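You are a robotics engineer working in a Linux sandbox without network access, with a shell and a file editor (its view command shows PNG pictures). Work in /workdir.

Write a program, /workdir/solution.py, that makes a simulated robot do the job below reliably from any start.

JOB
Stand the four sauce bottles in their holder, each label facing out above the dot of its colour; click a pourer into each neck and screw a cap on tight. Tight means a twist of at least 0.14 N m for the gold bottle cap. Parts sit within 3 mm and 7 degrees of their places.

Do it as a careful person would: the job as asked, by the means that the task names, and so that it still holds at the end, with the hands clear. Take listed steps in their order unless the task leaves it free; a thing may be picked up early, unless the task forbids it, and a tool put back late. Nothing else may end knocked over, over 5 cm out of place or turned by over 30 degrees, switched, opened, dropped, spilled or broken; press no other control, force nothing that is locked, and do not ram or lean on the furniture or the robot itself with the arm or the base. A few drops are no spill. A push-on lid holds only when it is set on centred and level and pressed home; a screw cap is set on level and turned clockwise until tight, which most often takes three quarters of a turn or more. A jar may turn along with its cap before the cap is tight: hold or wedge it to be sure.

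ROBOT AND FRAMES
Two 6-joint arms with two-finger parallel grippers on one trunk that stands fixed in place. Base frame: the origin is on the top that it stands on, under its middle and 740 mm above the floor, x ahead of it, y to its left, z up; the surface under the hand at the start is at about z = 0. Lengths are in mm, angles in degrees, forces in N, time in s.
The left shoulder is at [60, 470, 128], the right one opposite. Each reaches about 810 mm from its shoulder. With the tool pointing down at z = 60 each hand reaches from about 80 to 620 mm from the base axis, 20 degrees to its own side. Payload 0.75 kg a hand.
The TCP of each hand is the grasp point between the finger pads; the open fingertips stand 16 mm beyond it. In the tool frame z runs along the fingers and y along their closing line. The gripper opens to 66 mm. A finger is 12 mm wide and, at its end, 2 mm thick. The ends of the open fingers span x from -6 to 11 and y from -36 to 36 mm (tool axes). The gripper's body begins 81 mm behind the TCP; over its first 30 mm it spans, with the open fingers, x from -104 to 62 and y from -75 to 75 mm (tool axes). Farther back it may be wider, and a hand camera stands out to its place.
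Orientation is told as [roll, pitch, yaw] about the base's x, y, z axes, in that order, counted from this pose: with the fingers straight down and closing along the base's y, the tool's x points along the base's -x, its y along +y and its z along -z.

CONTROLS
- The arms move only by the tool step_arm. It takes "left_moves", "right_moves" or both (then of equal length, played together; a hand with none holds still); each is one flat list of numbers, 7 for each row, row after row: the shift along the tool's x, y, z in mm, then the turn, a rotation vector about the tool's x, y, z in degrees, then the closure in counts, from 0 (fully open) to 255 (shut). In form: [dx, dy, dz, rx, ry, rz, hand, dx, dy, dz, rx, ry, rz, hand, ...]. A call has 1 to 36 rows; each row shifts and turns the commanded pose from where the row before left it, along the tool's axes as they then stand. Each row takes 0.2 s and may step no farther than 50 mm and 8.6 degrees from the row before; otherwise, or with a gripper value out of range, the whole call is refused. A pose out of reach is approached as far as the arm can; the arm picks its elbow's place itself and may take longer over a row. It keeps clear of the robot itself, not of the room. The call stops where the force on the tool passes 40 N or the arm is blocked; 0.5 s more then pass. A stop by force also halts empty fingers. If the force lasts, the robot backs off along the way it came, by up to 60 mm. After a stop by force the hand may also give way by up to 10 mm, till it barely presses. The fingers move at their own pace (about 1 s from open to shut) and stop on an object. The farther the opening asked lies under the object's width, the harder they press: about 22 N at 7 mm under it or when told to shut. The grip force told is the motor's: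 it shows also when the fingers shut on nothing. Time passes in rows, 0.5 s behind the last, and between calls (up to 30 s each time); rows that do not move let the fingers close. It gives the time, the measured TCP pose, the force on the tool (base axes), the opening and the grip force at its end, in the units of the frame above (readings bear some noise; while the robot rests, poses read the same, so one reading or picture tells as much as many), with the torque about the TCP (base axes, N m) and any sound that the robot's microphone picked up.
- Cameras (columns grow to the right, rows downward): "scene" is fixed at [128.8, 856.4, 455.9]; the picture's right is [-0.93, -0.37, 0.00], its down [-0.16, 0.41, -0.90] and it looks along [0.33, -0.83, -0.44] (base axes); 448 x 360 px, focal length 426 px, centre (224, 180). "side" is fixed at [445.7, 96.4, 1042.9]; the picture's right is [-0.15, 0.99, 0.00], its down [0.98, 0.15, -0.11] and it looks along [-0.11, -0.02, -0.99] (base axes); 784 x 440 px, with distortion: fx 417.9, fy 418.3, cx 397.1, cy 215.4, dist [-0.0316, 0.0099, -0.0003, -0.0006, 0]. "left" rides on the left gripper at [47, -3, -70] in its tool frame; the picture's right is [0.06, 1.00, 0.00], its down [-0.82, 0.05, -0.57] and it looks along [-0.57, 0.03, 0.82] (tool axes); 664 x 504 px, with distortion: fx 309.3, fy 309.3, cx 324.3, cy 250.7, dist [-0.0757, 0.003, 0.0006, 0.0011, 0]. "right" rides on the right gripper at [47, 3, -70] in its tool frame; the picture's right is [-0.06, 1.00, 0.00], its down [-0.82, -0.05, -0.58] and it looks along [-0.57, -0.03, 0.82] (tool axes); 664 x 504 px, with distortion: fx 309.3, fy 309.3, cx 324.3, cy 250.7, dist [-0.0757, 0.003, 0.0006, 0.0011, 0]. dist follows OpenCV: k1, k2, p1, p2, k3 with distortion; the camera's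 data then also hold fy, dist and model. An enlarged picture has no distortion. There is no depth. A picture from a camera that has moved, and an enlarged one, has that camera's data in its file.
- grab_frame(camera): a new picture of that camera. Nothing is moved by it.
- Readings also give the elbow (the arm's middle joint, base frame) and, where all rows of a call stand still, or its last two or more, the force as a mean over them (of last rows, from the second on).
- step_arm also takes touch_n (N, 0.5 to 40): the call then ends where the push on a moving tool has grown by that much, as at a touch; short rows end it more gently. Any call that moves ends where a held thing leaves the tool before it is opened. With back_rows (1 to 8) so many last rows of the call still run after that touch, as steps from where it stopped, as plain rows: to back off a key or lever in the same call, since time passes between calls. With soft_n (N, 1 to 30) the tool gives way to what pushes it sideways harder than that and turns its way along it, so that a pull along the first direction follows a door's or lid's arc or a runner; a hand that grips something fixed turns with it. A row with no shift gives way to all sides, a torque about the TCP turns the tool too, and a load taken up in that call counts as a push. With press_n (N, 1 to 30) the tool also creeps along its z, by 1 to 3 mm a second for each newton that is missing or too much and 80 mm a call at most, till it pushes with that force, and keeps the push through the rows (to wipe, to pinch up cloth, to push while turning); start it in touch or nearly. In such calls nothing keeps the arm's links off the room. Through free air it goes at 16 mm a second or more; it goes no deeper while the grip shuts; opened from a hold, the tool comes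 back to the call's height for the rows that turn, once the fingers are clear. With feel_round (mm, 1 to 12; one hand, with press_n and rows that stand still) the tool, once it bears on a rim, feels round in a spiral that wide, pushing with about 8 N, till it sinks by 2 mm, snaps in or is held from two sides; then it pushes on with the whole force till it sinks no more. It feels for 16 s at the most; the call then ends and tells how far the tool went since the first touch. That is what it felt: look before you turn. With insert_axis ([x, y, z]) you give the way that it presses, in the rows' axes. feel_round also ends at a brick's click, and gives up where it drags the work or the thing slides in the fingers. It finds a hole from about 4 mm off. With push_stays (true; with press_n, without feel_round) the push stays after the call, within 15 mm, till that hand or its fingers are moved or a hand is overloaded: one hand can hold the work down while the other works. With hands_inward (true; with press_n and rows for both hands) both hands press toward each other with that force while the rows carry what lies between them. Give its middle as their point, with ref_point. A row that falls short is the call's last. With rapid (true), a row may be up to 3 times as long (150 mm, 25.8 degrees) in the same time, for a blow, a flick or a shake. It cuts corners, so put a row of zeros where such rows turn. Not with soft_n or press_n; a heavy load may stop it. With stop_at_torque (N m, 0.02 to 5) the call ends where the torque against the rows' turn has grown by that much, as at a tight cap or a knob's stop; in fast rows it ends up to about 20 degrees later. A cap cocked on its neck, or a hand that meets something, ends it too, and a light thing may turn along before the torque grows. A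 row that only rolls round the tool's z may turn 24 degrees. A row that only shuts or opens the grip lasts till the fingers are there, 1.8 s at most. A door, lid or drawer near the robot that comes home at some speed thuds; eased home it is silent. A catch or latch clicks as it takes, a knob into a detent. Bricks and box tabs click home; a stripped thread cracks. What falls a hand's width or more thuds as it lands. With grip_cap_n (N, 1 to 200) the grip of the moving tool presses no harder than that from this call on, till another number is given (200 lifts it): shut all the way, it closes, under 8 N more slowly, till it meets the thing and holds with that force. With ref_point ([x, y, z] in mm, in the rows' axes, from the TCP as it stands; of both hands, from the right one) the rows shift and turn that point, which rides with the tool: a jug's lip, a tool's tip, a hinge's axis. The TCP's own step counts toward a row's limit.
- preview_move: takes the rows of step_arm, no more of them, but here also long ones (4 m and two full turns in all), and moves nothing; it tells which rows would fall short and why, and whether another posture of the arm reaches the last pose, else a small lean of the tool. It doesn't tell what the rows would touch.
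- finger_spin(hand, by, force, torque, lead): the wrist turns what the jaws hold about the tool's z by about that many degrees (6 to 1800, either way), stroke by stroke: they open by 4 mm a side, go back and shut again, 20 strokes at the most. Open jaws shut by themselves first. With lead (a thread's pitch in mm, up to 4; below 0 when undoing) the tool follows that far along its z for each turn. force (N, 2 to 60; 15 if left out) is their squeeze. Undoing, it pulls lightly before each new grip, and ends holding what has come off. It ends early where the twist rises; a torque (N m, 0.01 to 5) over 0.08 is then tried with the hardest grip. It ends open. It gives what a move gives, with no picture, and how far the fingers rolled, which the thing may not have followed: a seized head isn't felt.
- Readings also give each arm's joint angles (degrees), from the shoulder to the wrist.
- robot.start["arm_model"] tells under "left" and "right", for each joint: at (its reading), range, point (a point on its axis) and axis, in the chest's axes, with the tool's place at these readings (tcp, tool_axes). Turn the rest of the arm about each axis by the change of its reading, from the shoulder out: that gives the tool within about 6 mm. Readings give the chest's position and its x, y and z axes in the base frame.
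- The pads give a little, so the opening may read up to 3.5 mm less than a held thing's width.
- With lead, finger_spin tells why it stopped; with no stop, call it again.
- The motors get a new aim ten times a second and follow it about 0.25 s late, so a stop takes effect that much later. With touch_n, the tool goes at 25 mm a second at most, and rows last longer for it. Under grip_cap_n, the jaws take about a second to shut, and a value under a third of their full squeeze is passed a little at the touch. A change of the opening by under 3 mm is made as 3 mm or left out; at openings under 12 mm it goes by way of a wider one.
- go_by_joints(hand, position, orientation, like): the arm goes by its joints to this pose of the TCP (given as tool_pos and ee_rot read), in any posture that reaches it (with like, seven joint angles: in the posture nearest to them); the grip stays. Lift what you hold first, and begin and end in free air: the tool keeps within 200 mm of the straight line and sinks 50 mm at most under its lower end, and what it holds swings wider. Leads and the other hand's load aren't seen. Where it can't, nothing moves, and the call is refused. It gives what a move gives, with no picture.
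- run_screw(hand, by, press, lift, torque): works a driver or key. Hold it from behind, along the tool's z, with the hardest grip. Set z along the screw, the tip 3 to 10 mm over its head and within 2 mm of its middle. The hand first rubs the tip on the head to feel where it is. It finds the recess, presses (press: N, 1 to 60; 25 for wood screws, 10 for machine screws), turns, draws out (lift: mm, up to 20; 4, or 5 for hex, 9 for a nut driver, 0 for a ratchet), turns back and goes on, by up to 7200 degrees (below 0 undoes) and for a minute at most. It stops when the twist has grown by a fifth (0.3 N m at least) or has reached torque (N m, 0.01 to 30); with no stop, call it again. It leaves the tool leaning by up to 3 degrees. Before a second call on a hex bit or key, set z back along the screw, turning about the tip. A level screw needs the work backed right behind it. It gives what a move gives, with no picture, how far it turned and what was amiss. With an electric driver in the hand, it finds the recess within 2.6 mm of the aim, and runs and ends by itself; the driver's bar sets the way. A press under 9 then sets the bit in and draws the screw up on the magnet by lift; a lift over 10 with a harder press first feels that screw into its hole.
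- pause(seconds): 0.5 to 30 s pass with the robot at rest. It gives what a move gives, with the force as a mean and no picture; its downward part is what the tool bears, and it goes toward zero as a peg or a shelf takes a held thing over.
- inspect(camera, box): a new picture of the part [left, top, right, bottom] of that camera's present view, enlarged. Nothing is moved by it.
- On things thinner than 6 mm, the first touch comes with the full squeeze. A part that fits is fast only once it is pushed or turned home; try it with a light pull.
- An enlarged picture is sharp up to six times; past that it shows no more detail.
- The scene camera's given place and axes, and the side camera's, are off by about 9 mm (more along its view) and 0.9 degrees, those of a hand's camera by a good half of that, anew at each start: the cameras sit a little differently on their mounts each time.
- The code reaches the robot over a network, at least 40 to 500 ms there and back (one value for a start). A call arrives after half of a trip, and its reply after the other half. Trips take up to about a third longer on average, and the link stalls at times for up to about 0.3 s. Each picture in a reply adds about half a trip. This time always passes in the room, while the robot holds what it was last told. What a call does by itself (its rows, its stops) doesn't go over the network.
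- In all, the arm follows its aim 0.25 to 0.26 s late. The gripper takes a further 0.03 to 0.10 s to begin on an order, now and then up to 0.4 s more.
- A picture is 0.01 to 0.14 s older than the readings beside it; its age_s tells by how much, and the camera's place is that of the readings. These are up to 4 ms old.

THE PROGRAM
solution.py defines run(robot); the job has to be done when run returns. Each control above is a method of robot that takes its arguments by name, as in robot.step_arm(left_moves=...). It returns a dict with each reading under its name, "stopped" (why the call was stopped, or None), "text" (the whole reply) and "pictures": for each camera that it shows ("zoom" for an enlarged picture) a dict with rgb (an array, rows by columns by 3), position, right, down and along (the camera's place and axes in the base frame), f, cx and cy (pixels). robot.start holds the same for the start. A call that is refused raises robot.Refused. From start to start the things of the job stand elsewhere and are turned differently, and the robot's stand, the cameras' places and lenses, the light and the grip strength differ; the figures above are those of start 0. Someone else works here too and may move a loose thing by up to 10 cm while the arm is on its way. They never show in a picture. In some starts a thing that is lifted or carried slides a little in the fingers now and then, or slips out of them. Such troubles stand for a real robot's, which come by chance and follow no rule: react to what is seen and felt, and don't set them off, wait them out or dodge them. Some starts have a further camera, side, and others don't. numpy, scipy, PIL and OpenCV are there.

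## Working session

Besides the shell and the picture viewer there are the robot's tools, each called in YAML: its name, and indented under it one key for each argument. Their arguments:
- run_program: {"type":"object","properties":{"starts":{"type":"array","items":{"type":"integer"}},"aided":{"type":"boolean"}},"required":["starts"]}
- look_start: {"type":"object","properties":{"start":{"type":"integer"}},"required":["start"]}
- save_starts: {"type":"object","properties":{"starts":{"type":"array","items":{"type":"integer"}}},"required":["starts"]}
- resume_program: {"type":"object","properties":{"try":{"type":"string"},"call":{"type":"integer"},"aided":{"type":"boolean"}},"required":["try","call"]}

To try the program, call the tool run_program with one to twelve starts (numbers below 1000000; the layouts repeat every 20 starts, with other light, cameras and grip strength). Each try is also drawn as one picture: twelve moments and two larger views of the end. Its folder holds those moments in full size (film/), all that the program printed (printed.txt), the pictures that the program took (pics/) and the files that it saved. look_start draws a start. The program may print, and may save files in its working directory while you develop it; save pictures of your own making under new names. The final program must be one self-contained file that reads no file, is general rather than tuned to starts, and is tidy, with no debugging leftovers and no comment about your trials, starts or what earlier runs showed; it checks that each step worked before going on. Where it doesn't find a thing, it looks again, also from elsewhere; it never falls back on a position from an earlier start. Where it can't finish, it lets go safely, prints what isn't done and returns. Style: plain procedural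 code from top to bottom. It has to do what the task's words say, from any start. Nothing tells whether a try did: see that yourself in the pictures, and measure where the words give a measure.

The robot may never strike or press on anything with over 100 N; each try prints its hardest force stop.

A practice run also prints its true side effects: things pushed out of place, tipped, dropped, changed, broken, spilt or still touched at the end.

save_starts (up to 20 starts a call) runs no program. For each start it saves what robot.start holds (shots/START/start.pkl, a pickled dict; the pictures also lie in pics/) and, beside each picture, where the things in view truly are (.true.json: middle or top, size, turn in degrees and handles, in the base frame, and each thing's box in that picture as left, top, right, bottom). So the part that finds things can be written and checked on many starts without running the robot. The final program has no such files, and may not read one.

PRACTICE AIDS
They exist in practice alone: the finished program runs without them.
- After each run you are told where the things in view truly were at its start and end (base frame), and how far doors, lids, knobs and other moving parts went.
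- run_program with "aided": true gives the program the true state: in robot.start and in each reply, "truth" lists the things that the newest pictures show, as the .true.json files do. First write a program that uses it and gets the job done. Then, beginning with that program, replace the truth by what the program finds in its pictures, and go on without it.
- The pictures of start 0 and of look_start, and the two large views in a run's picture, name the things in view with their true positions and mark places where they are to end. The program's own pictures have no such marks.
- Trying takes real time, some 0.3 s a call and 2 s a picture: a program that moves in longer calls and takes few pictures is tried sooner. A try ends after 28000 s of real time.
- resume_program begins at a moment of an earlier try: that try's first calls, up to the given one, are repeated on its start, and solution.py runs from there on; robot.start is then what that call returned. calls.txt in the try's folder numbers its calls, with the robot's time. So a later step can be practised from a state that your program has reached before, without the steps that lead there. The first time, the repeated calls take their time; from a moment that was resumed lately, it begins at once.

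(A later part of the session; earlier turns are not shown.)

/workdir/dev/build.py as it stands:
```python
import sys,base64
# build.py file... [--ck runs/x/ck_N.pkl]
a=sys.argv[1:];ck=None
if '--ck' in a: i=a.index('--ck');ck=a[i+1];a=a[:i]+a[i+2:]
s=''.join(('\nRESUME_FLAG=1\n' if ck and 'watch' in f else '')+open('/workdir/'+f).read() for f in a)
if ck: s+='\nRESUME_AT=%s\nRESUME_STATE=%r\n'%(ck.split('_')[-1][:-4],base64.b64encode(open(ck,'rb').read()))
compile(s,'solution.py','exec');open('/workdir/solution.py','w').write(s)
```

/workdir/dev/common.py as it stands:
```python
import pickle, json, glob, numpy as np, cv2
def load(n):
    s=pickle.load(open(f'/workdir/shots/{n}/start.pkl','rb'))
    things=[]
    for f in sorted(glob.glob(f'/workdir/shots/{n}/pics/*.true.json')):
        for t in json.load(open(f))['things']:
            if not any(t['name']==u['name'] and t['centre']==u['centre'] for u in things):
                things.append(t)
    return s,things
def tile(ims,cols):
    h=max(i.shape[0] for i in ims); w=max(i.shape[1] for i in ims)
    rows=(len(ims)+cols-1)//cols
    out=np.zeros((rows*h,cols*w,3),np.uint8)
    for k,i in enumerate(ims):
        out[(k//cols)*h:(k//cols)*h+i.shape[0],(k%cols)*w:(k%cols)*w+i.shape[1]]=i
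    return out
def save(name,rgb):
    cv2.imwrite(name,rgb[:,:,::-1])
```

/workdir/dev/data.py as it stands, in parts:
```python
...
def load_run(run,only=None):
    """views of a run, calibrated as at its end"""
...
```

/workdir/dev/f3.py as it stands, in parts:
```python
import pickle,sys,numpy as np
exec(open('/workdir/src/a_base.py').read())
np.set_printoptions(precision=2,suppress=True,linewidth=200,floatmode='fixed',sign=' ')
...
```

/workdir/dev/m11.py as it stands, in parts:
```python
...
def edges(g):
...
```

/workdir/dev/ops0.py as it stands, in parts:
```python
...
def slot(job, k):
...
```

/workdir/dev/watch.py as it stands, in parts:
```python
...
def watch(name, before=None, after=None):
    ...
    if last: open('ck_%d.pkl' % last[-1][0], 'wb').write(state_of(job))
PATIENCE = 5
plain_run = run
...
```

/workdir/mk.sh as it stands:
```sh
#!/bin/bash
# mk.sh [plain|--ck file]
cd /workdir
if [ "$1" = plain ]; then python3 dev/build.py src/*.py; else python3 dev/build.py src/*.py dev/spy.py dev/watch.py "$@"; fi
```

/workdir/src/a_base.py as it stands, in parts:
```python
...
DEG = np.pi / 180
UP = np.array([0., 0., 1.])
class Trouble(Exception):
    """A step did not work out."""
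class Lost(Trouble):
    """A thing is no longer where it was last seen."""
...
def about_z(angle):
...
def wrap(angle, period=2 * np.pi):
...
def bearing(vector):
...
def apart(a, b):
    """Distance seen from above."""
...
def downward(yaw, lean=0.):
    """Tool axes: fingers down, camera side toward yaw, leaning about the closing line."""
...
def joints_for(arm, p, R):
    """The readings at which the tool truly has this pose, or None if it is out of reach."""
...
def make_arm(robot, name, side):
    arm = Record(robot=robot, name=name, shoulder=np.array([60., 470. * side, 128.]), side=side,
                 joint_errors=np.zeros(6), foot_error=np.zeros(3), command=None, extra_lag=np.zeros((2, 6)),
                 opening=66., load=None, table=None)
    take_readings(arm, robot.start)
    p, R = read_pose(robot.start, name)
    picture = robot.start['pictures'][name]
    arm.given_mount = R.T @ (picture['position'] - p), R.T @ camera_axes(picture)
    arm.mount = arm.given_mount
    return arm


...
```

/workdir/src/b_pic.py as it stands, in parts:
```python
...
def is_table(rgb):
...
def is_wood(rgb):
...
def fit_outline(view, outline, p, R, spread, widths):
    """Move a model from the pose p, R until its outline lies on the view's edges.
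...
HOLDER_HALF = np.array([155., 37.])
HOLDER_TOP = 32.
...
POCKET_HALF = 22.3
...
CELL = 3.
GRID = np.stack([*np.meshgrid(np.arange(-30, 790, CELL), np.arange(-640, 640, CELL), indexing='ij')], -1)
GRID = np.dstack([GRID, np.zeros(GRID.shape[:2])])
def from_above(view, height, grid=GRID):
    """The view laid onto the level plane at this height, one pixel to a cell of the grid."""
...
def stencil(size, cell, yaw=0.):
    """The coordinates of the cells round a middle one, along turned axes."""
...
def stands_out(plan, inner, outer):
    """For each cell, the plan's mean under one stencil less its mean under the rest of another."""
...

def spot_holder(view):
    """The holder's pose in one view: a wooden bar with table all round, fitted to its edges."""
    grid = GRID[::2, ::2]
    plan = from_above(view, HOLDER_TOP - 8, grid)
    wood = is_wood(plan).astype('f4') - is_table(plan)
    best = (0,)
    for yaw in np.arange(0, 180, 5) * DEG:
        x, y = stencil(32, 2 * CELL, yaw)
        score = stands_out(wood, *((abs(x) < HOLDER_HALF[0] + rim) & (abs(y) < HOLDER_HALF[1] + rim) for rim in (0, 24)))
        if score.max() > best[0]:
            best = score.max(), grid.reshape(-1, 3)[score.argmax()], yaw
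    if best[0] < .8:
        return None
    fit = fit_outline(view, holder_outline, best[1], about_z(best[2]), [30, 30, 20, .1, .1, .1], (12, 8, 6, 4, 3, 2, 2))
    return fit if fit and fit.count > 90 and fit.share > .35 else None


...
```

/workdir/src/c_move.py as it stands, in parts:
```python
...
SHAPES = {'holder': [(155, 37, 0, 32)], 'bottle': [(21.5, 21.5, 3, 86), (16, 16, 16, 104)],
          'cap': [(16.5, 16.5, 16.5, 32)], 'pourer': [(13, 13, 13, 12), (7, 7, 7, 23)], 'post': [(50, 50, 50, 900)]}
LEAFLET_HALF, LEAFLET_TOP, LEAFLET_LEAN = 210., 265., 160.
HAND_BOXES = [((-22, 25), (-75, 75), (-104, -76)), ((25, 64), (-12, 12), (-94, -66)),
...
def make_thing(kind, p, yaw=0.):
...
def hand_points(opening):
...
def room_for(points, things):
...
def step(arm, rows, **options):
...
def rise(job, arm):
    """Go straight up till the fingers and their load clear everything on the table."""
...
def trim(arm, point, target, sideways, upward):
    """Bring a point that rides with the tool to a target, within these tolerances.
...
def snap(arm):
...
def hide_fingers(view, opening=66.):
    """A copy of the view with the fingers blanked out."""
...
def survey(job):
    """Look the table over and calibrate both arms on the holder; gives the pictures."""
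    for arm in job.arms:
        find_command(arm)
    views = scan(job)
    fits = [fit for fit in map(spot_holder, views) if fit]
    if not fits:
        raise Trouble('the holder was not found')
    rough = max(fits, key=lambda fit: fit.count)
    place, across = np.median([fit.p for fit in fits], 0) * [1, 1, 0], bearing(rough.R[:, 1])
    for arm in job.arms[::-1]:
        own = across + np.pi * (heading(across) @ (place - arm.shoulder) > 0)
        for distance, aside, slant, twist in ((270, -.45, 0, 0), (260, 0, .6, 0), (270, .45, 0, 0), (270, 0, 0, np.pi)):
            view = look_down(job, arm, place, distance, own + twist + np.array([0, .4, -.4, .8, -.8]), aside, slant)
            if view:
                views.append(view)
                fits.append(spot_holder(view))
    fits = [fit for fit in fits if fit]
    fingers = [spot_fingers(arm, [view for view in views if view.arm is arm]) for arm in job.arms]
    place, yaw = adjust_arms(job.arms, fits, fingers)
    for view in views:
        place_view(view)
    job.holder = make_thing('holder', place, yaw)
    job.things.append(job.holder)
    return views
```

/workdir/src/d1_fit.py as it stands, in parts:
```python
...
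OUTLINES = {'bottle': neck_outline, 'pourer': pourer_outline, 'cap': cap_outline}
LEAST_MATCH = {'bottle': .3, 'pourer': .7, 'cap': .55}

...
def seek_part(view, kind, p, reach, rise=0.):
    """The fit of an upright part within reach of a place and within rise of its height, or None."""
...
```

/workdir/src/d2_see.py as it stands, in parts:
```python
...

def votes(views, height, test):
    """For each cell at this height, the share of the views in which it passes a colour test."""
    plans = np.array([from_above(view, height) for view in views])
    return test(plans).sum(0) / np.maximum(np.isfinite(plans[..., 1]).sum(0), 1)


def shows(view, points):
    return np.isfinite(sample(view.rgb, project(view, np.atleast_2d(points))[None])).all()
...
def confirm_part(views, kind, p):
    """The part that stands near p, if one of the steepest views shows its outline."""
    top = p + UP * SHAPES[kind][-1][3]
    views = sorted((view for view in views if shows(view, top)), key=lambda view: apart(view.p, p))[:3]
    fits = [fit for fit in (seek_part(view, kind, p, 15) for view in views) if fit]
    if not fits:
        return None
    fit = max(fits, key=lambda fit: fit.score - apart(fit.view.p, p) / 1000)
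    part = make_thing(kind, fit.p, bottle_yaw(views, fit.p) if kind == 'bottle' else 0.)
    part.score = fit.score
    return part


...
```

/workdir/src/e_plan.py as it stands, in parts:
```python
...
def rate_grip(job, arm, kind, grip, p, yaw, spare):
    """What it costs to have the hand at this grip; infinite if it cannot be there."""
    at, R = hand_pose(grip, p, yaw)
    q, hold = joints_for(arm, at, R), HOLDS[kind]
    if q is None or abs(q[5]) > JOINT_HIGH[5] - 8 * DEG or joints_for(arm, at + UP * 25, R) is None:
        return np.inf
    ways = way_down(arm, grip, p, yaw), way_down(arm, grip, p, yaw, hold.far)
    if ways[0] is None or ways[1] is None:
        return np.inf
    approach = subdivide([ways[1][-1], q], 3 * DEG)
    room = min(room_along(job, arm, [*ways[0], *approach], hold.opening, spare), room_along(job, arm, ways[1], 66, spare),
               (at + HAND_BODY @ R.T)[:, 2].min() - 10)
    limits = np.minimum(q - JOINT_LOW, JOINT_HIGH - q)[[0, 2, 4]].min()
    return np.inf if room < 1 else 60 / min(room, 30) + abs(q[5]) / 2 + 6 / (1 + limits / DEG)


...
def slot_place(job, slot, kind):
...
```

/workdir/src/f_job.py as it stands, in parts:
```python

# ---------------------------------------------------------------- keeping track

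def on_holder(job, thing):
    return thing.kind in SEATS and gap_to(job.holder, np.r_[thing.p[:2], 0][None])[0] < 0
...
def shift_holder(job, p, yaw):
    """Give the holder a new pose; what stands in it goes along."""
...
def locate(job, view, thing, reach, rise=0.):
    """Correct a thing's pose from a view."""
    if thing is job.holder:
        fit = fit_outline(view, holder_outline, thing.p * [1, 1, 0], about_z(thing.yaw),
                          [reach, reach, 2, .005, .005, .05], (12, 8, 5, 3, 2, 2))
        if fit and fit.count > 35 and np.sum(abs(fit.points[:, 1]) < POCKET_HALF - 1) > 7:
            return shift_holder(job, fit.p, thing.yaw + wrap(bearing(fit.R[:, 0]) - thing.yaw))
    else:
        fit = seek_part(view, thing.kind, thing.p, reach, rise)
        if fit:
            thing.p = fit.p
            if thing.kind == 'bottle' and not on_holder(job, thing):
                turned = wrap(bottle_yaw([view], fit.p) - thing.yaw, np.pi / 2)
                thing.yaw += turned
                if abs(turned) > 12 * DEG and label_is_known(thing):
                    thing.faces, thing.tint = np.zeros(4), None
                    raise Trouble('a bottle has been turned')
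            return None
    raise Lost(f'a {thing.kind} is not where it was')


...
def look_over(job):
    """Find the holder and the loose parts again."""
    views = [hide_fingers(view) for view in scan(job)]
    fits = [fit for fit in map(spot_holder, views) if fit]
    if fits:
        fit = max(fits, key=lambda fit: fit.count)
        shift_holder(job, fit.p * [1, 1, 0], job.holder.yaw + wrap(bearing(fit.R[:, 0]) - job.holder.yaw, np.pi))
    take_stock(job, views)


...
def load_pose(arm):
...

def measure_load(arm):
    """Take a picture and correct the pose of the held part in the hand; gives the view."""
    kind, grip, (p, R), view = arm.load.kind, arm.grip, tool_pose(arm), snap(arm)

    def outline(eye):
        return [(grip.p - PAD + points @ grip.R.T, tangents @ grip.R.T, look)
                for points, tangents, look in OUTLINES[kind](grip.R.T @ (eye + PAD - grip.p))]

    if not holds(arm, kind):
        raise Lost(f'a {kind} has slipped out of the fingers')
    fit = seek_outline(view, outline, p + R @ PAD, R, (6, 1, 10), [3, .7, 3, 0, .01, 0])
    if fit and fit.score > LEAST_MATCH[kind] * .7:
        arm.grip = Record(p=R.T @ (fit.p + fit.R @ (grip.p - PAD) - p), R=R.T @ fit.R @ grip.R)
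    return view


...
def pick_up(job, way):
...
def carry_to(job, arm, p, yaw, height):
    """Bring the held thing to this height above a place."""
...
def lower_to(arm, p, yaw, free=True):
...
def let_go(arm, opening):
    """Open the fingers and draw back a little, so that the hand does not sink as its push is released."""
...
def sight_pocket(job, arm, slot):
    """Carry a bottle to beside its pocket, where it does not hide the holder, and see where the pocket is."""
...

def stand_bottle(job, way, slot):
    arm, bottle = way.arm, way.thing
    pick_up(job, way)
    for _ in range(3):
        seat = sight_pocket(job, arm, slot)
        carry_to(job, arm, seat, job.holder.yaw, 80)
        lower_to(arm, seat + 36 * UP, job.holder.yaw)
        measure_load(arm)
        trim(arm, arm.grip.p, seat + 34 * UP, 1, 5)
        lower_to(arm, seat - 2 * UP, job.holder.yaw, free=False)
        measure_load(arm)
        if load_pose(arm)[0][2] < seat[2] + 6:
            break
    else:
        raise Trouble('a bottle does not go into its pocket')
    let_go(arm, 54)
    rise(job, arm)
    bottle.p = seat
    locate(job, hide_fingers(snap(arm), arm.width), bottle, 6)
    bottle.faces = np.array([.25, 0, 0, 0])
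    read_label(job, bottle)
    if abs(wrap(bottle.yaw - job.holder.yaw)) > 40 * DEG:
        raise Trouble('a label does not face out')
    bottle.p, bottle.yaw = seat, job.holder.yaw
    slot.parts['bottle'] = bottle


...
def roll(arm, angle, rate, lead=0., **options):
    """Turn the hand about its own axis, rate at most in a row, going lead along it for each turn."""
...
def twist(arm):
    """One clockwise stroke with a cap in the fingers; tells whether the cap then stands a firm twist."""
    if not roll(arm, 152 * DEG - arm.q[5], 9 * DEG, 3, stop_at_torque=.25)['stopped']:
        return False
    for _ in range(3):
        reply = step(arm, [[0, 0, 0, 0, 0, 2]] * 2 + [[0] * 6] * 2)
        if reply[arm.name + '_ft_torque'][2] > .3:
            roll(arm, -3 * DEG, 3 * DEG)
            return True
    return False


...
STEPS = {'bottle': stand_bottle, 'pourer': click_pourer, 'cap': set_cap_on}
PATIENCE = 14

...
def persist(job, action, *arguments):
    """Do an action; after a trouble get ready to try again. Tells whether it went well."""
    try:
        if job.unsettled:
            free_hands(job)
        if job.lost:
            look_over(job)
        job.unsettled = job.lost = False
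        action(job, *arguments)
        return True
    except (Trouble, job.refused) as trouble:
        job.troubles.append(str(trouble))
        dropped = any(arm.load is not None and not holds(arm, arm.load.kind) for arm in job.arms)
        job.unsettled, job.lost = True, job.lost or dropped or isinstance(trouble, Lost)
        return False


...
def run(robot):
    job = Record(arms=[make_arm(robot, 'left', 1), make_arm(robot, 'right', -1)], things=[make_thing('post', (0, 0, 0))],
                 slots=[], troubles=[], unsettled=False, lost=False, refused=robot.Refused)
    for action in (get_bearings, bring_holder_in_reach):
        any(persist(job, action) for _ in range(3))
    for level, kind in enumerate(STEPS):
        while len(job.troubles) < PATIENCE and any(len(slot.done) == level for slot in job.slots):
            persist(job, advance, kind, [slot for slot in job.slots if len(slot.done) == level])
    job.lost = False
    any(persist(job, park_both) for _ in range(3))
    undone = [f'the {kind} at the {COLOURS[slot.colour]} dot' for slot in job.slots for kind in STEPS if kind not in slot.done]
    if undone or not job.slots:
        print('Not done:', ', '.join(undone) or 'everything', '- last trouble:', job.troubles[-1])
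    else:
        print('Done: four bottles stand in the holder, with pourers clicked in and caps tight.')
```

run_program:
  starts: [4]
  aided: true

```text
start 4: the program ran to its end; ended at 15 s after 63 calls; force stops 0; side effects: none; picture: runs/017_start4/film.png
truly, at the start (base frame, mm): oak bottle holder middle [261.0, 9.0, 16.0], turned 128.0 degrees; chocolate sauce bottle middle [432.0, -107.0, 52.0], turned -103.0 degrees; raspberry sauce bottle middle [344.0, 215.0, 52.0], turned -67.0 degrees; lemon sauce bottle middle [280.0, -362.0, 52.0], turned -157.0 degrees; blueberry sauce bottle middle [101.0, 203.0, 52.0], turned -154.0 degrees; white pourer middle [432.0, 69.0, 12.0], turned -162.0 degrees; white pourer middle [435.0, 283.0, 12.0], turned -8.0 degrees; white pourer middle [241.0, 236.0, 12.0], turned 75.0 degrees; white pourer middle [403.0, 350.0, 12.0], turned 171.0 degrees; gold bottle cap middle [206.0, -192.0, 16.0], turned 16.0 degrees; gold bottle cap middle [300.0, -209.0, 16.0], turned -3.0 degrees; gold bottle cap middle [389.0, -230.0, 16.0], turned 104.0 degrees; gold bottle cap middle [91.0, -320.0, 16.0], turned -74.0 degrees; bottling leaflet middle [602.0, 15.0, 133.0], turned -92.0 degrees
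truly, at the end (base frame, mm): oak bottle holder middle [261.0, 9.0, 16.0], turned 128.0 degrees; chocolate sauce bottle middle [432.0, -107.0, 52.0], turned -103.0 degrees; raspberry sauce bottle middle [344.0, 215.0, 52.0], turned -67.0 degrees; lemon sauce bottle middle [280.0, -362.0, 52.0], turned -157.0 degrees; blueberry sauce bottle middle [101.0, 203.0, 52.0], turned -154.0 degrees; white pourer middle [432.0, 69.0, 12.0], turned -162.0 degrees; white pourer middle [435.0, 283.0, 12.0], turned -8.0 degrees; white pourer middle [241.0, 236.0, 12.0], turned 75.0 degrees; white pourer middle [403.0, 350.0, 12.0], turned 171.0 degrees; gold bottle cap middle [206.0, -192.0, 16.0], turned 16.0 degrees; gold bottle cap middle [300.0, -209.0, 16.0], turned -3.0 degrees; gold bottle cap middle [389.0, -230.0, 16.0], turned 104.0 degrees; gold bottle cap middle [91.0, -320.0, 16.0], turned -74.0 degrees; bottling leaflet middle [602.0, 15.0, 133.0], turned -92.0 degrees
right hand would fall short: row 9, 10, 11, 12 (row 9: the arm would meet the robot's body; short by 20.0 mm and 0.0 degrees; no clear posture reaches the last pose from here)
```

```bash
cd /workdir && cat > /tmp/a3.py <<'E'
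exec(open('/workdir/dev/data.py').read())
out=pickle.load(open('runs/017_start4/out.pkl','rb'))
arm=Record(shoulder=np.array([60.,-470,128]),joint_errors=np.zeros(6),foot_error=np.zeros(3))
SHAPES['shoulder']=[(70,70,70,185)]
sh=make_thing('shoulder',(60,-470,0)); post=make_thing('post',(0,0,0))
for at,yaw,lean,t in out:
    m=re.search(r'row (\d+): ([^;]*)',t); R=downward(yaw*DEG)
    first=int(m[1]) if m else 13; z=240-20*(first-1)
    s=''
    for zz in (z+20,z):
        q=joints_for(arm,at+UP*zz,R); pts=at+UP*zz+hand_points(66)@R.T
        s+=' | z%d %s room sh %.0f post %.0f'%(zz,'noIK' if q is None else (q[[1,2]]/DEG).round(),room_for(pts,[sh]),room_for(pts,[post]))
    print(at[:2].round(),round(apart(at,arm.shoulder)),yaw,m[2][:34] if m else 'ok',s)
E
python3 /tmp/a3.py
```

```text
[ 104. -348.] 130 0 the arm would meet the robot's bod  | z100 [-42. 150.] room sh -9 post 235 | z80 [-40. 153.] room sh -18 post 235
[ 104. -348.] 130 45 joint 6 at its end (1 is at the sh  | z260 [-43. 119.] room sh 76 post 236 | z240 [-44. 123.] room sh 61 post 236
[ 104. -348.] 130 90 the arm would meet the robot's bod  | z80 [-40. 153.] room sh -11 post 249 | z60 [-37. 156.] room sh -31 post 249
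[ 104. -348.] 130 135 the arm would meet the robot's bod  | z120 [-43. 146.] room sh -3 post 252 | z100 [-42. 150.] room sh -9 post 252
[ 104. -348.] 130 180 the arm would meet the robot's bod  | z100 [-42. 150.] room sh -9 post 234 | z80 [-40. 153.] room sh -19 post 234
[ 104. -348.] 130 225 the arm would meet the robot's bod  | z100 [-42. 150.] room sh -1 post 237 | z80 [-40. 153.] room sh -1 post 237
[ 104. -348.] 130 270 the arm would meet the robot's bod  | z80 [-40. 153.] room sh -3 post 189 | z60 [-37. 156.] room sh -3 post 189
[ 104. -348.] 130 315 the arm would meet the robot's bod  | z120 [-43. 146.] room sh -6 post 197 | z100 [-42. 150.] room sh -9 post 197
[ 115. -320.] 160 0 the arm would meet the robot's bod  | z60 [-29. 151.] room sh 12 post 212 | z40 [-26. 154.] room sh 12 post 212
[ 115. -320.] 160 45 joint 6 at its end (1 is at the sh  | z260 [-37. 116.] room sh 97 post 211 | z240 [-38. 121.] room sh 86 post 211
[ 115. -320.] 160 90 ok  | z20 [-22. 156.] room sh -29 post 226 | z0 [-17. 158.] room sh -29 post 226
[ 115. -320.] 160 135 the arm would meet the robot's bod  | z60 [-29. 151.] room sh 14 post 227 | z40 [-26. 154.] room sh 14 post 227
[ 115. -320.] 160 180 the arm would meet the robot's bod  | z60 [-29. 151.] room sh 11 post 211 | z40 [-26. 154.] room sh 11 post 211
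[ 115. -320.] 160 225 ok  | z20 [-22. 156.] room sh 28 post 213 | z0 [-17. 158.] room sh 28 post 213
[ 115. -320.] 160 270 ok  | z20 [-22. 156.] room sh 26 post 167 | z0 [-17. 158.] room sh 26 post 167
[ 115. -320.] 160 315 the arm would meet the robot's bod  | z60 [-29. 151.] room sh 12 post 171 | z40 [-26. 154.] room sh 12 post 171
[ 125. -291.] 190 0 ok  | z20 [-15. 150.] room sh 42 post 190 | z0 [-11. 152.] room sh 42 post 190
[ 125. -291.] 190 45 joint 6 at its end (1 is at the sh  | z260 [-32. 113.] room sh 121 post 188 | z240 [-32. 117.] room sh 113 post 188
[ 125. -291.] 190 90 ok  | z20 [-15. 150.] room sh -1 post 204 | z0 [-11. 152.] room sh -1 post 204
[ 125. -291.] 190 135 ok  | z20 [-15. 150.] room sh 43 post 204 | z0 [-11. 152.] room sh 43 post 204
[ 125. -291.] 190 180 ok  | z20 [-15. 150.] room sh 41 post 188 | z0 [-11. 152.] room sh 41 post 188
[ 125. -291.] 190 225 ok  | z20 [-15. 150.] room sh 58 post 189 | z0 [-11. 152.] room sh 58 post 189
[ 125. -291.] 190 270 ok  | z20 [-15. 150.] room sh 56 post 147 | z0 [-11. 152.] room sh 56 post 147
[ 125. -291.] 190 315 ok  | z20 [-15. 150.] room sh 42 post 146 | z0 [-11. 152.] room sh 42 post 146
[ 182. -426.] 130 0 the arm would meet the robot's bod  | z60 [-37. 156.] room sh -31 post 335 | z40 [-34. 158.] room sh -51 post 335
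[ 182. -426.] 130 45 the arm would meet the robot's bod  | z100 [-42. 150.] room sh 9 post 334 | z80 [-40. 153.] room sh -11 post 334
[ 182. -426.] 130 90 the arm would meet the robot's bod  | z100 [-42. 150.] room sh -9 post 350 | z80 [-40. 153.] room sh -18 post 350
[ 182. -426.] 130 135 the arm would meet the robot's bod  | z100 [-42. 150.] room sh -9 post 349 | z80 [-40. 153.] room sh -18 post 349
[ 182. -426.] 130 180 the arm would meet the robot's bod  | z60 [-37. 156.] room sh -3 post 334 | z40 [-34. 158.] room sh -3 post 334
[ 182. -426.] 130 225 the arm would meet the robot's bod  | z100 [-42. 150.] room sh -1 post 335 | z80 [-40. 153.] room sh -1 post 335
[ 182. -426.] 130 270 the arm would meet the robot's bod  | z100 [-42. 150.] room sh -9 post 292 | z80 [-40. 153.] room sh -19 post 292
[ 182. -426.] 130 315 the arm would meet the robot's bod  | z100 [-42. 150.] room sh -9 post 291 | z80 [-40. 153.] room sh -16 post 291
[ 210. -415.] 160 0 ok  | z20 [-22. 156.] room sh -29 post 339 | z0 [-17. 158.] room sh -29 post 339
[ 210. -415.] 160 45 ok  | z20 [-22. 156.] room sh -22 post 336 | z0 [-17. 158.] room sh -22 post 336
[ 210. -415.] 160 90 the arm would meet the robot's bod  | z80 [-32. 149.] room sh 12 post 353 | z60 [-29. 151.] room sh 12 post 353
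[ 210. -415.] 160 135 the arm would meet the robot's bod  | z80 [-32. 149.] room sh 12 post 351 | z60 [-29. 151.] room sh 12 post 351
[ 210. -415.] 160 180 ok  | z20 [-22. 156.] room sh 26 post 337 | z0 [-17. 158.] room sh 26 post 337
[ 210. -415.] 160 225 ok  | z20 [-22. 156.] room sh 28 post 337 | z0 [-17. 158.] room sh 28 post 337
[ 210. -415.] 160 270 the arm would meet the robot's bod  | z80 [-32. 149.] room sh 11 post 297 | z60 [-29. 151.] room sh 11 post 297
[ 210. -415.] 160 315 the arm would meet the robot's bod  | z80 [-32. 149.] room sh 14 post 292 | z60 [-29. 151.] room sh 14 post 292
[ 239. -405.] 190 0 ok  | z20 [-15. 150.] room sh -1 post 345 | z0 [-11. 152.] room sh -1 post 345
[ 239. -405.] 190 45 ok  | z20 [-15. 150.] room sh 5 post 341 | z0 [-11. 152.] room sh 5 post 341
[ 239. -405.] 190 90 ok  | z20 [-15. 150.] room sh 42 post 359 | z0 [-11. 152.] room sh 42 post 359
[ 239. -405.] 190 135 ok  | z20 [-15. 150.] room sh 42 post 355 | z0 [-11. 152.] room sh 42 post 355
[ 239. -405.] 190 180 ok  | z20 [-15. 150.] room sh 56 post 343 | z0 [-11. 152.] room sh 56 post 343
[ 239. -405.] 190 225 ok  | z20 [-15. 150.] room sh 58 post 342 | z0 [-11. 152.] room sh 58 post 342
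[ 239. -405.] 190 270 ok  | z20 [-15. 150.] room sh 41 post 305 | z0 [-11. 152.] room sh 41 post 305
[ 239. -405.] 190 315 ok  | z20 [-15. 150.] room sh 43 post 296 | z0 [-11. 152.] room sh 43 post 296
[ 90. -60.] 411 90 the arm would meet the robot's bod  | z260 noIK room sh 276 post -12 | z240 noIK room sh 264 post -12
[ 90. -60.] 411 135 the arm would meet the robot's bod  | z260 noIK room sh 303 post -7 | z240 noIK room sh 292 post -7
[ 90. -60.] 411 180 the arm would meet the robot's bod  | z260 noIK room sh 305 post 5 | z240 noIK room sh 296 post 5
[ 90. -60.] 411 225 the arm would meet the robot's bod  | z260 noIK room sh 309 post -19 | z240 noIK room sh 301 post -19
[ 90. -60.] 411 270 the arm would meet the robot's bod  | z260 noIK room sh 310 post -9 | z240 noIK room sh 302 post -9
[130. -30.] 446 90 the arm would meet the robot's bod  | z260 noIK room sh 303 post 5 | z240 noIK room sh 292 post 5
[130. -30.] 446 135 the arm would meet the robot's bod  | z260 noIK room sh 338 post 27 | z240 noIK room sh 329 post 27
[130. -30.] 446 180 the arm would meet the robot's bod  | z260 noIK room sh 334 post 18 | z240 noIK room sh 325 post 18
[130. -30.] 446 225 the arm would meet the robot's bod  | z260 noIK room sh 343 post 10 | z240 noIK room sh 337 post 10
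[130. -30.] 446 270 the arm would meet the robot's bod  | z260 noIK room sh 341 post 6 | z240 noIK room sh 333 post 6
[  70. -150.] 320 90 the arm would meet the robot's bod  | z260 noIK room sh 212 post 54 | z240 noIK room sh 197 post 54
[  70. -150.] 320 135 the arm would meet the robot's bod  | z260 noIK room sh 228 post 52 | z240 noIK room sh 219 post 52
[  70. -150.] 320 180 the arm would meet the robot's bod  | z260 noIK room sh 222 post 37 | z240 noIK room sh 215 post 37
[  70. -150.] 320 225 the arm would meet the robot's bod  | z260 noIK room sh 225 post 38 | z240 noIK room sh 217 post 38
[  70. -150.] 320 270 the arm would meet the robot's bod  | z260 noIK room sh 233 post 3 | z240 noIK room sh 222 post 3
```

```bash
cd /workdir && python3 - <<'E'
def edit(p,*pairs):
    s=open(p).read()
    for a,b in pairs:
        assert s.count(a)==1,(p,a,s.count(a))
        s=s.replace(a,b)
    open(p,'w').write(s)
edit('src/a_base.py',("opening=66., load=None, table=None)","opening=66., load=None, table=None, failed=[])"))
edit('src/c_move.py',("""'pourer': [(13, 13, 13, 12), (7, 7, 7, 23)], 'post': [(50, 50, 50, 900)]}""","""'pourer': [(13, 13, 13, 12), (7, 7, 7, 23)],
          'post': [(50, 50, 50, 900)], 'shoulder': [(85, 85, 85, 200)]}"""),
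 ("fits = [fit for fit in map(spot_holder, views) if fit]\n    if not fits:\n        raise Trouble('the holder was not found')",
  "fits = [fit for view in views for fit in spot_holder([view])]\n    if not fits:\n        raise Trouble('the holder was not found')"),
 ("                fits.append(spot_holder(view))\n    fits = [fit for fit in fits if fit]\n","                fits += spot_holder([view])\n"))
edit('src/b_pic.py',('''def spot_holder(view):
    """The holder's pose in one view: a wooden bar with table all round, fitted to its edges."""
    grid = GRID[::2, ::2]
    plan = from_above(view, HOLDER_TOP - 8, grid)
    wood = is_wood(plan).astype('f4') - is_table(plan)
    best = (0,)
''','''def votes(views, height, test, grid=GRID):
    """For each cell at this height, the share of the views in which it passes a colour test."""
    plans = np.array([from_above(view, height, grid) for view in views])
    return test(plans).sum(0) / np.maximum(np.isfinite(plans[..., 1]).sum(0), 1)


def spot_holder(views, least=90):
    """Seek a wooden bar with table all round; gives its fit in each view that shows at least so many edge points."""
    grid, best = GRID[::2, ::2], (.8 if len(views) == 1 else .5, None, None)
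    wood = votes(views, HOLDER_TOP - 8, is_wood, grid) - votes(views, HOLDER_TOP - 8, is_table, grid)
'''),('''    if best[0] < .8:
        return None
    fit = fit_outline(view, holder_outline, best[1], about_z(best[2]), [30, 30, 20, .1, .1, .1], (12, 8, 6, 4, 3, 2, 2))
    return fit if fit and fit.count > 90 and fit.share > .35 else None
''','''    if best[1] is None:
        return []
    fits = [fit_outline(view, holder_outline, best[1], about_z(best[2]), [30, 30, 20, .1, .1, .1], (12, 8, 6, 4, 3, 2, 2))
            for view in views]
    return [fit for fit in fits if fit and fit.count > least and fit.share > least / 260]
'''))
edit('src/d2_see.py',('''def votes(views, height, test):
    """For each cell at this height, the share of the views in which it passes a colour test."""
    plans = np.array([from_above(view, height) for view in views])
    return test(plans).sum(0) / np.maximum(np.isfinite(plans[..., 1]).sum(0), 1)


''',''),("fits = [fit for fit in (seek_part(view, kind, p, 15) for view in views) if fit]","fits = [fit for fit in (seek_part(view, kind, p, 15) for view in views) if fit and fit.score > CLEAR_MATCH[kind]]"))
edit('src/d1_fit.py',("LEAST_MATCH = {'bottle': .3, 'pourer': .7, 'cap': .55}","""# How well an outline has to match to prove a part, and to follow one that is known to be there.
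CLEAR_MATCH = {'bottle': .3, 'pourer': .7, 'cap': .55}
LEAST_MATCH = {'bottle': .24, 'pourer': .5, 'cap': .42}"""))
edit('src/e_plan.py',("    return np.inf if room < 1 else 60 / min(room, 30) + abs(q[5]) / 2 + 6 / (1 + limits / DEG)",
"""    failures = sum(abs(q - old).max() < 20 * DEG for old in arm.failed)
    return np.inf if room < 1 else 60 / min(room, 30) + abs(q[5]) / 2 + 6 / (1 + limits / DEG) + 2 * failures"""))
edit('src/f_job.py',('''        if fit and fit.count > 35 and np.sum(abs(fit.points[:, 1]) < POCKET_HALF - 1) > 7:
            return shift_holder(job, fit.p, thing.yaw + wrap(bearing(fit.R[:, 0]) - thing.yaw))
''','''        if fit and fit.count > 35:
            unseen = fit.R[:, 0] * (np.sum(abs(fit.points[:, 1]) < POCKET_HALF - 1) < 8)
            return shift_holder(job, fit.p - unseen * (unseen @ (fit.p - thing.p)),
                                thing.yaw + wrap(bearing(fit.R[:, 0]) - thing.yaw))
'''),('''    fits = [fit for fit in map(spot_holder, views) if fit]
    if fits:
        fit = max(fits, key=lambda fit: fit.count)
        shift_holder(job, fit.p * [1, 1, 0], job.holder.yaw + wrap(bearing(fit.R[:, 0]) - job.holder.yaw, np.pi))
''','''    fits = spot_holder(views, 60)
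    if fits:
        turned = np.median([wrap(bearing(fit.R[:, 0]) - job.holder.yaw, np.pi) for fit in fits])
        shift_holder(job, np.median([fit.p for fit in fits], 0) * [1, 1, 0], job.holder.yaw + turned)
'''),("if fit and fit.score > LEAST_MATCH[kind] * .7:","if fit and fit.score > LEAST_MATCH[kind] * .8:"),
('''        measure_load(arm)
        if load_pose(arm)[0][2] < seat[2] + 6:
            break
    else:
        raise Trouble('a bottle does not go into its pocket')
    let_go(arm, 54)
    rise(job, arm)
    bottle.p = seat
    locate(job, hide_fingers(snap(arm), arm.width), bottle, 6)
''','''        if not is_seated(arm):
            step(arm, np.zeros((10, 6)), press_n=14, feel_round=4)
        elif True:
            break
        if is_seated(arm):
            break
    else:
        raise Lost('a bottle does not go into its pocket')
    let_go(arm, 54)
    rise(job, arm)
    bottle.p = seat
    locate(job, hide_fingers(snap(arm), arm.width), bottle, 6)
'''),
('''    if not roll(arm, 152 * DEG - arm.q[5], 9 * DEG, 3, stop_at_torque=.25)['stopped']:
        return False
    for _ in range(3):
        reply = step(arm, [[0, 0, 0, 0, 0, 2]] * 2 + [[0] * 6] * 2)
        if reply[arm.name + '_ft_torque'][2] > .3:
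            roll(arm, -3 * DEG, 3 * DEG)
            return True
    return False
''','''    reply = roll(arm, 152 * DEG - arm.q[5], 9 * DEG, 3, stop_at_torque=.25)
    torques = [reply[arm.name + '_ft_torque'][2]]
    if reply['stopped'] or torques[0] > .17:
        while len(torques) < 4 and max(torques) < .3:
            torques.append(step(arm, [[0, 0, 0, 0, 0, 2]] * 2 + [[0] * 6] * 2)[arm.name + '_ft_torque'][2])
        roll(arm, -3 * DEG, 3 * DEG)
    return max(torques) > .21
'''),
("        job.troubles.append(str(trouble))\n","        job.troubles.append(str(trouble))\n        for arm in job.arms:\n            arm.failed.append(arm.q)\n"),
('''    job = Record(arms=[make_arm(robot, 'left', 1), make_arm(robot, 'right', -1)], things=[make_thing('post', (0, 0, 0))],
                 slots=[], troubles=[], unsettled=False, lost=False, refused=robot.Refused)
''','''    arms = [make_arm(robot, 'left', 1), make_arm(robot, 'right', -1)]
    body = [make_thing('post', (0, 0, 0))] + [make_thing('shoulder', arm.shoulder * [1, 1, 0]) for arm in arms]
    job = Record(arms=arms, things=body, slots=[], troubles=[], unsettled=False, lost=False, refused=robot.Refused)
'''),
('''        while len(job.troubles) < PATIENCE and any(len(slot.done) == level for slot in job.slots):
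''','''        limit = len(job.troubles) + PATIENCE
        while len(job.troubles) < limit and any(len(slot.done) == level for slot in job.slots):
'''),("PATIENCE = 14","PATIENCE = 8"))
s=open('src/f_job.py').read()
a=s.index("def stand_bottle"); b=s.index("    let_go(arm, 54)")
s=s[:a]+'''def sink_bottle(job, arm, seat):
    """Lower a bottle into its pocket, feeling round for it if it stays on the rim; tells whether it went in."""
    def is_in():
        measure_load(arm)
        return load_pose(arm)[0][2] < seat[2] + 6

    carry_to(job, arm, seat, job.holder.yaw, 80)
    lower_to(arm, seat + 36 * UP, job.holder.yaw)
    measure_load(arm)
    trim(arm, arm.grip.p, seat + 34 * UP, 1, 5)
    lower_to(arm, seat - 2 * UP, job.holder.yaw, free=False)
    return is_in() or step(arm, np.zeros((10, 6)), press_n=14, feel_round=4) and is_in()


def stand_bottle(job, way, slot):
    arm, bottle = way.arm, way.thing
    pick_up(job, way)
    if not any(sink_bottle(job, arm, sight_pocket(job, arm, slot)) for _ in range(3)):
        raise Lost('a bottle does not go into its pocket')
    seat = slot_place(job, slot, 'bottle')
'''+s[b:]
open('src/f_job.py','w').write(s)
edit('dev/watch.py',("PATIENCE = 5","PATIENCE = 3"))
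E
cat > /tmp/a4.py <<'E'
exec(open('/workdir/dev/data.py').read())
import time
for run,a,b in (('016_start17',304,331),('016_start17',356,386),('016_start4',425,453),('016_start4',611,641),('016_start6',494,525),('016_start1',51,78),('016_start16',191,221)):
    job,views=load_run(run,range(a+1,b)); views=[hide_fingers(v) for v in views if v.width>60]
    h=[t for v in views for t in v.truth if t.kind=='holder'][0]
    t0=time.time(); fits=spot_holder(views,60)
    print(run,len(views),'%.1f'%(time.time()-t0),np.median([f.p for f in fits],0)-h.p,[(int(f.count),*(f.p-h.p)[:2].round().astype(int).tolist(),int(wrap(bearing(f.R[:,0])-h.yaw,np.pi)/DEG)) for f in fits])
E
python3 /tmp/a4.py
```

```text
016_start17 12 2.5 [-0.06 -0.33 -6.05] [(118, -3, -7, 0), (125, 8, -2, -2), (152, 1, 1, 0), (106, -1, 11, 0)]
016_start17 11 2.2 [ 2.01  0.47 -3.58] [(75, 3, 0, 0), (113, 1, 3, 0), (124, 8, -2, -1), (154, 1, 1, 0)]
016_start4 12 1.8 [ 0.1  -0.87 -2.63] [(120, -2, -1, 0), (130, 0, -2, 0), (147, 1, 0, 1), (98, 0, 4, 0)]
016_start4 12 2.3 [ 0.93  1.19 -2.2 ] [(86, 2, 2, 0), (124, 0, 0, 0), (150, 2, 1, 1), (99, 0, 5, 0)]
016_start6 12 2.0 [ 0.37 -0.61 -1.95] [(107, 4, -14, 0), (126, 0, 1, 0), (148, -1, -1, 0), (83, 0, -1, 0), (102, 0, 3, 0)]
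016_start1 12 3.1 [ 1.28  0.38 -2.75] [(213, 5, -2, 0), (232, 11, 0, -1), (280, 1, 0, 0), (83, 0, 1, 0), (107, 0, -1, 0), (118, 0, -1, 0), (130, 13, 3, 1), (146, 3, 10, 0), (165, 1, 4, 0)]
016_start16 12 1.4 [ 0.15 -0.86 -2.91] [(105, 0, -4, 0), (154, 2, -8, 0), (169, -1, -1, 0), (100, -1, -1, 0), (143, 4, 7, 0)]
```

```bash
cd /workdir && cat > dev/ed.py <<'E'
def edit(p,*pairs):
    p='/workdir/'+p; s=open(p).read()
    for a,b in pairs:
        assert s.count(a)==1,(p,a,s.count(a))
        s=s.replace(a,b)
    open(p,'w').write(s)
def between(p,a,b,new):
    p='/workdir/'+p; s=open(p).read(); i=s.index(a); j=s.index(b,i+1) if b else len(s)
    open(p,'w').write(s[:i]+new+s[j:])
E
python3 - <<'E'
exec(open('/workdir/dev/ed.py').read())
between('src/b_pic.py','def spot_holder','\n\n# ------','''def spot_holder(views, doubt=1., least=90):
    """Seek a wooden bar with table all round; gives its fit in each view that shows at least so many edge points.

    doubt scales how far the views may err in height and tilt.
    """
    grid, best = GRID[::2, ::2], (.8 if len(views) == 1 else .5, None, None)
    wood = votes(views, HOLDER_TOP - 8, is_wood, grid) - votes(views, HOLDER_TOP - 8, is_table, grid)
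    for yaw in np.arange(0, 180, 5) * DEG:
        x, y = stencil(32, 2 * CELL, yaw)
        score = stands_out(wood, *((abs(x) < HOLDER_HALF[0] + rim) & (abs(y) < HOLDER_HALF[1] + rim) for rim in (0, 24)))
        if score.max() > best[0]:
            best = score.max(), grid.reshape(-1, 3)[score.argmax()], yaw
    if best[1] is None:
        return []
    spread = [30, 30, 20 * doubt, .1 * doubt, .1 * doubt, .1]
    fits = [fit_outline(view, holder_outline, best[1], about_z(best[2]), spread, (12, 8, 6, 4, 3, 2, 2)) for view in views]
    return [fit for fit in fits if fit and fit.count > least and fit.share > least / 260]
''')
edit('src/f_job.py',("spot_holder(views, 60)","spot_holder(views, .04, 60)"))
E
sed -i 's/spot_holder(views,60)/spot_holder(views,.04,60)/' /tmp/a4.py; python3 /tmp/a4.py; cat /tmp/m1.py | head -60
```

```text
016_start17 12 2.0 [ 0.32 -0.47 -0.79] [(96, -1, -2, -1), (105, 3, -2, 0), (151, 0, 1, 0), (88, 0, 5, -1)]
016_start17 11 1.6 [ 0.32 -2.06 -0.74] [(103, -1, -2, -1), (115, 3, -2, 0), (153, 0, 0, 0)]
016_start4 12 1.6 [ 0.45  0.15 -0.75] [(92, 1, 0, 0), (128, 0, -1, 0), (121, 0, 0, 0), (87, 1, 1, 0)]
016_start4 12 1.5 [ 0.4   1.2  -0.56] [(66, 1, 1, 0), (125, 1, 0, 0), (122, 0, 1, 0), (91, 0, 2, 0)]
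016_start6 12 2.3 [-0.24 -0.15 -0.6 ] [(126, 0, 0, 0), (147, -1, -1, 0), (80, 0, -1, 0), (93, 0, 1, 0)]
016_start1 12 3.2 [ 0.48  0.05 -0.32] [(201, 2, -1, 0), (196, 1, -1, 0), (262, 1, 0, 0), (80, 0, 1, 0), (106, 0, 1, 0), (119, 0, 0, 0), (99, 1, 0, 0), (117, 0, 0, 0), (145, 0, 1, 0)]
016_start16 12 2.4 [-0.87 -0.5  -0.13] [(80, 0, -1, 0), (120, -1, 0, 0), (169, -1, -1, 0), (96, -1, -1, 0), (122, 1, 1, 0)]
exec(open('/workdir/dev/data.py').read())
from common import load
import time
def mock(n):
    s,T=load(n); T=true_things(T); rb=Record(start=s)
    job=Record(arms=[make_arm(rb,'left',1),make_arm(rb,'right',-1)],things=[make_thing('post',(0,0,0))]+T)
    if not any(t.kind=='leaflet' for t in T): job.things.append(make_thing('leaflet',(500,0,0)))
    job.holder=[t for t in T if t.kind=='holder'][0]
    job.slots=[Record(x=x,colour=k,parts=[],done=0) for k,x in enumerate(POCKETS)]
    return job
def relay(job,t,takers):
    r=plan_relay(job,t,takers)
    if r is None: return ' [NO RELAY %s %s]'%(t.kind,t.p[:2])
    way,spot,yaw=r; t.p=spot; t.yaw=yaw
    return ' [%s %s%.0f c%.0f]'%(t.kind[0],way.arm.name[0],np.arcsin(way.grip.R[2,:2]@way.grip.R[0,:2]*0+np.hypot(*way.grip.R[2,:2]))/DEG,way.cost)
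for n in map(int,sys.argv[1:]):
    job=mock(n); t0=time.time(); s=''
    way=plan_holder(job)
    if way:
        g=way[-1]; s+='holder %s %.0f'%((g.p-job.holder.p)[:2],(g.yaw-job.holder.yaw)/DEG)
        job.things+=way
        for t in in_the_way(job,way): s+=relay(job,t,job.arms)
        job.things=job.things[:-5]
        w=plan_holder_grip(job,g); s+=' grip %s'%(w and (w.arm.name,round(w.cost,1),(w.grip.R.T@([3,0,11]-w.grip.p))[0].round(),(np.arcsin(np.hypot(*w.grip.R[2,:2]))/DEG).round()),)
        job.holder.p,job.holder.yaw=g.p,g.yaw
    s+=' slots '+'/'.join(''.join(a.name[0] for a in arms_for(job,sl))+'%.0f'%max(slack(a,slot_place(job,sl,'cap')) for a in job.arms) for sl in job.slots)
    for kind in ('bottle','pourer','cap'):
        todo=list(job.slots); loose=[t for t in job.things if t.kind==kind]; tries=0
        while todo and tries<12:
            tries+=1
            pairs=[(t,sl) for t in loose for sl in todo if kind!='bottle' or t.name[0]=='crlb'[sl.colour]]
            opts=[(w.cost-apart(t.p,job.arms[w.arm is job.arms[0]].shoulder)/40,k,w,sl) for k,(t,sl) in enumerate(pairs) for w in [plan_direct(job,t,sl)] if w]
            if opts:
                _,_,w,sl=min(opts); t=w.thing; t.p=slot_place(job,sl,kind); t.yaw=job.holder.yaw
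                loose=[o for o in loose if o is not t]; todo=[o for o in todo if o is not sl]; s+=' %s%s%.0f'%(kind[0],w.arm.name[0],w.cost)
            else:
                t,sl=min(pairs,key=lambda pr:min(apart(pr[0].p,a.shoulder) for a in arms_for(job,pr[1]))); s+=relay(job,t,arms_for(job,sl))
        if todo: s+=' FAILED'
    print(n,s,'%.0fs'%(time.time()-t0),flush=True)
```

```bash
cd /workdir && cp /tmp/m1.py dev/mock.py && sed -i "s/things=\[make_thing('post',(0,0,0))\]+T/things=[make_thing('post',(0,0,0)),make_thing('shoulder',(60,470,0)),make_thing('shoulder',(60,-470,0))]+T/" dev/mock.py && (python3 dev/mock.py 0 1 2 3 4 5 6 7 8 9 > /tmp/o1 & python3 dev/mock.py 10 11 12 13 14 15 16 17 18 19 > /tmp/o2; wait; cat /tmp/o1 /tmp/o2 | cut -c1-260); ./mk.sh
```

```text
0  slots l21/l95/l156/l109 bl3 bl4 [b l42 c14] bl4 [b r0 c2] bl5 pl2 pl2 pl4 pl3 [c l7 c2] cl2 [c r0 c2] cl3 [c r0 c2] cl3 [c r0 c2] cl4 76s
1 holder [-55. -15.] -24 grip ('left', np.float64(5.6), np.float64(0.0), np.float64(0.0)) slots r14/l15/l77/l135 bl3 bl3 br11 [b r0 c2] bl5 pl2 pl3 pl3 pr27 cr2 [c r0 c3] cl4 [c r0 c3] cl3 [c r0 c2] cl4 52s
2 holder [65. 20.] -42 grip ('left', np.float64(7.6), np.float64(0.0), np.float64(0.0)) slots l21/l60/l100/l63 bl3 bl4 [b r0 c3] bl6 [b r7 c4] bl5 pl2 pl7 [p l14 c2] pl2 [p r0 c2] pl7 cl13 [c r14 c4] cl4 [c r0 c3] cl4 [c r0 c2] cl4 77s
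3  slots r123/r100/r58/l84 bl4 br4 [b l7 c2] br4 [b l0 c2] br4 pl2 [p l7 c5] pr3 [p l0 c2] pr4 [p l21 c6] pr3 cr2 cr2 cr3 [c r0 c2] cl5 58s
4  slots r75/r48/l56/l28 br4 [b l14 c4] bl4 [b l14 c3] br6 [b r0 c2] bl8 pl2 pl2 [p r21 c3] pr4 [p l28 c2] pr2 cr2 cr2 [c r7 c2] cl15 [c r14 c4] cl2 45s
5  slots l161/l150/l94/l34 bl4 bl4 [b l7 c4] bl4 [b r0 c3] bl5 pl3 pl6 pl5 pl6 cl4 [c r0 c2] cl4 [c r0 c2] cl4 [c r0 c2] cl4 60s
6 holder [ 20. -10.] 3 grip ('right', np.float64(5.8), np.float64(0.0), np.float64(0.0)) slots r22/r92/r165/r127 br4 br3 [b l0 c2] br4 [b l0 c2] br4 [p l0 c3] pr3 [p l7 c3] pr3 [p l0 c2] pr3 [p l0 c2] pr3 cr2 cr3 cr3 cr4 58s
7  slots r80/r130/r95/r23 br3 br4 [b l0 c3] br5 [b l0 c3] br4 [p r7 c2] pr2 [p l0 c2] pr3 [p l0 c2] pr3 [p l0 c2] pr3 cr2 cr3 cr3 cr3 58s
8  slots r131/r78/r21/l8 br3 bl3 br5 [b l21 c4] br5 pl2 pr7 [p l0 c2] pr3 [p l7 c3] pr3 cr2 cr3 cr2 cl4 29s
9 holder [-15.  10.] 9 grip ('left', np.float64(6.3), np.float64(0.0), np.float64(0.0)) slots l23/l65/l98/l69 bl4 bl4 [b r0 c2] bl5 [b r0 c3] bl5 pl2 pl2 pl2 pl10 [c r0 c2] cl4 [c r0 c3] cl4 [c r0 c2] cl4 [c r0 c2] cl4 45s
10  slots l136/l151/l83/l18 bl4 bl4 [b l7 c4] bl5 [b r0 c3] bl4 pl2 pl2 pl2 [p r0 c2] pl3 cl4 [c r21 c3] cl2 [c r0 c2] cl4 [c r0 c2] cl4 65s
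11  slots r37/r72/r82/r8 br3 br3 [b l0 c3] br5 [b l0 c2] br7 [p l0 c2] pr4 [p l0 c4] pr4 [p l0 c3] pr4 [p l7 c4] pr4 cr3 cr2 cr3 cr7 61s
12 holder [-25.   5.] 3 grip ('right', np.float64(5.5), np.float64(0.0), np.float64(0.0)) slots r71/r22/l22/l88 bl3 br4 [b l0 c2] br5 [b r0 c2] bl4 pl2 pl3 pr5 [p l0 c3] pr3 cr2 cr3 [c r28 c4] cl4 [c r0 c3] cl4 46s
13 holder [20. -5.] 12 grip ('left', np.float64(5.9), np.float64(0.0), np.float64(0.0)) slots r22/lr54/l29/l24 bl3 br4 bl3 [b r7 c3] bl4 pl2 pl2 pl3 [p l14 c4] pr9 cr2 cr2 [c r0 c2] cl6 [c r0 c2] cl6 60s
14 holder [35.  5.] -12 grip ('left', np.float64(5.3), np.float64(0.0), np.float64(0.0)) slots l22/l91/l162/l118 bl4 bl4 bl4 [b r0 c2] bl4 pl2 pl2 pl2 pl3 [c r0 c3] cl4 [c r0 c2] cl3 [c r0 c2] cl4 [c r0 c2] cl4 61s
15 holder [-50.  30.] 3 grip ('right', np.float64(5.6), np.float64(0.0), np.float64(0.0)) slots l76/l13/r13/r65 bl3 br5 [b r0 c3] bl5 [b l0 c2] br5 pl2 pl3 [p l14 c4] pr3 [p l0 c2] pr3 cr2 cr2 [c r21 c4] cl3 [c r0 c4] cl3 63s
16 holder [60. 10.] -33 grip ('right', np.float64(6.9), np.float64(0.0), np.float64(0.0)) slots l19/lr56/r43/r47 br4 bl5 [b l14 c3] br4 [b r0 c2] bl10 pl2 pl2 [p l21 c5] pr4 [p l7 c2] pr6 cr2 cr2 cr2 [c r14 c4] cl3 36s
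17 holder [-45. -40.] -9 grip ('left', np.float64(5.9), np.float64(0.0), np.float64(0.0)) slots r18/r14/l29/l89 bl4 [b r14 c3] br4 [b r0 c2] bl6 [b l0 c3] br4 pl2 pl2 [p l0 c2] pr6 [p l0 c2] pr6 cr2 cr2 [c r14 c3] cl6 [c r21 c4] cl6 47s
18  slots l141/l172/l117/l57 bl3 bl3 [b r0 c2] bl4 [b r0 c2] bl4 pl2 pl3 pl4 [p l21 c4] pl3 cl4 [c l14 c4] cl3 [c r0 c2] cl3 [c r0 c2] cl3 46s
19  slots l29/l87/l140/l175 bl3 bl3 bl4 [b r0 c2] bl4 pl2 pl2 pl2 pl3 cl3 [c r0 c3] cl3 [c r0 c2] cl3 [c r0 c4] cl3 38s
```

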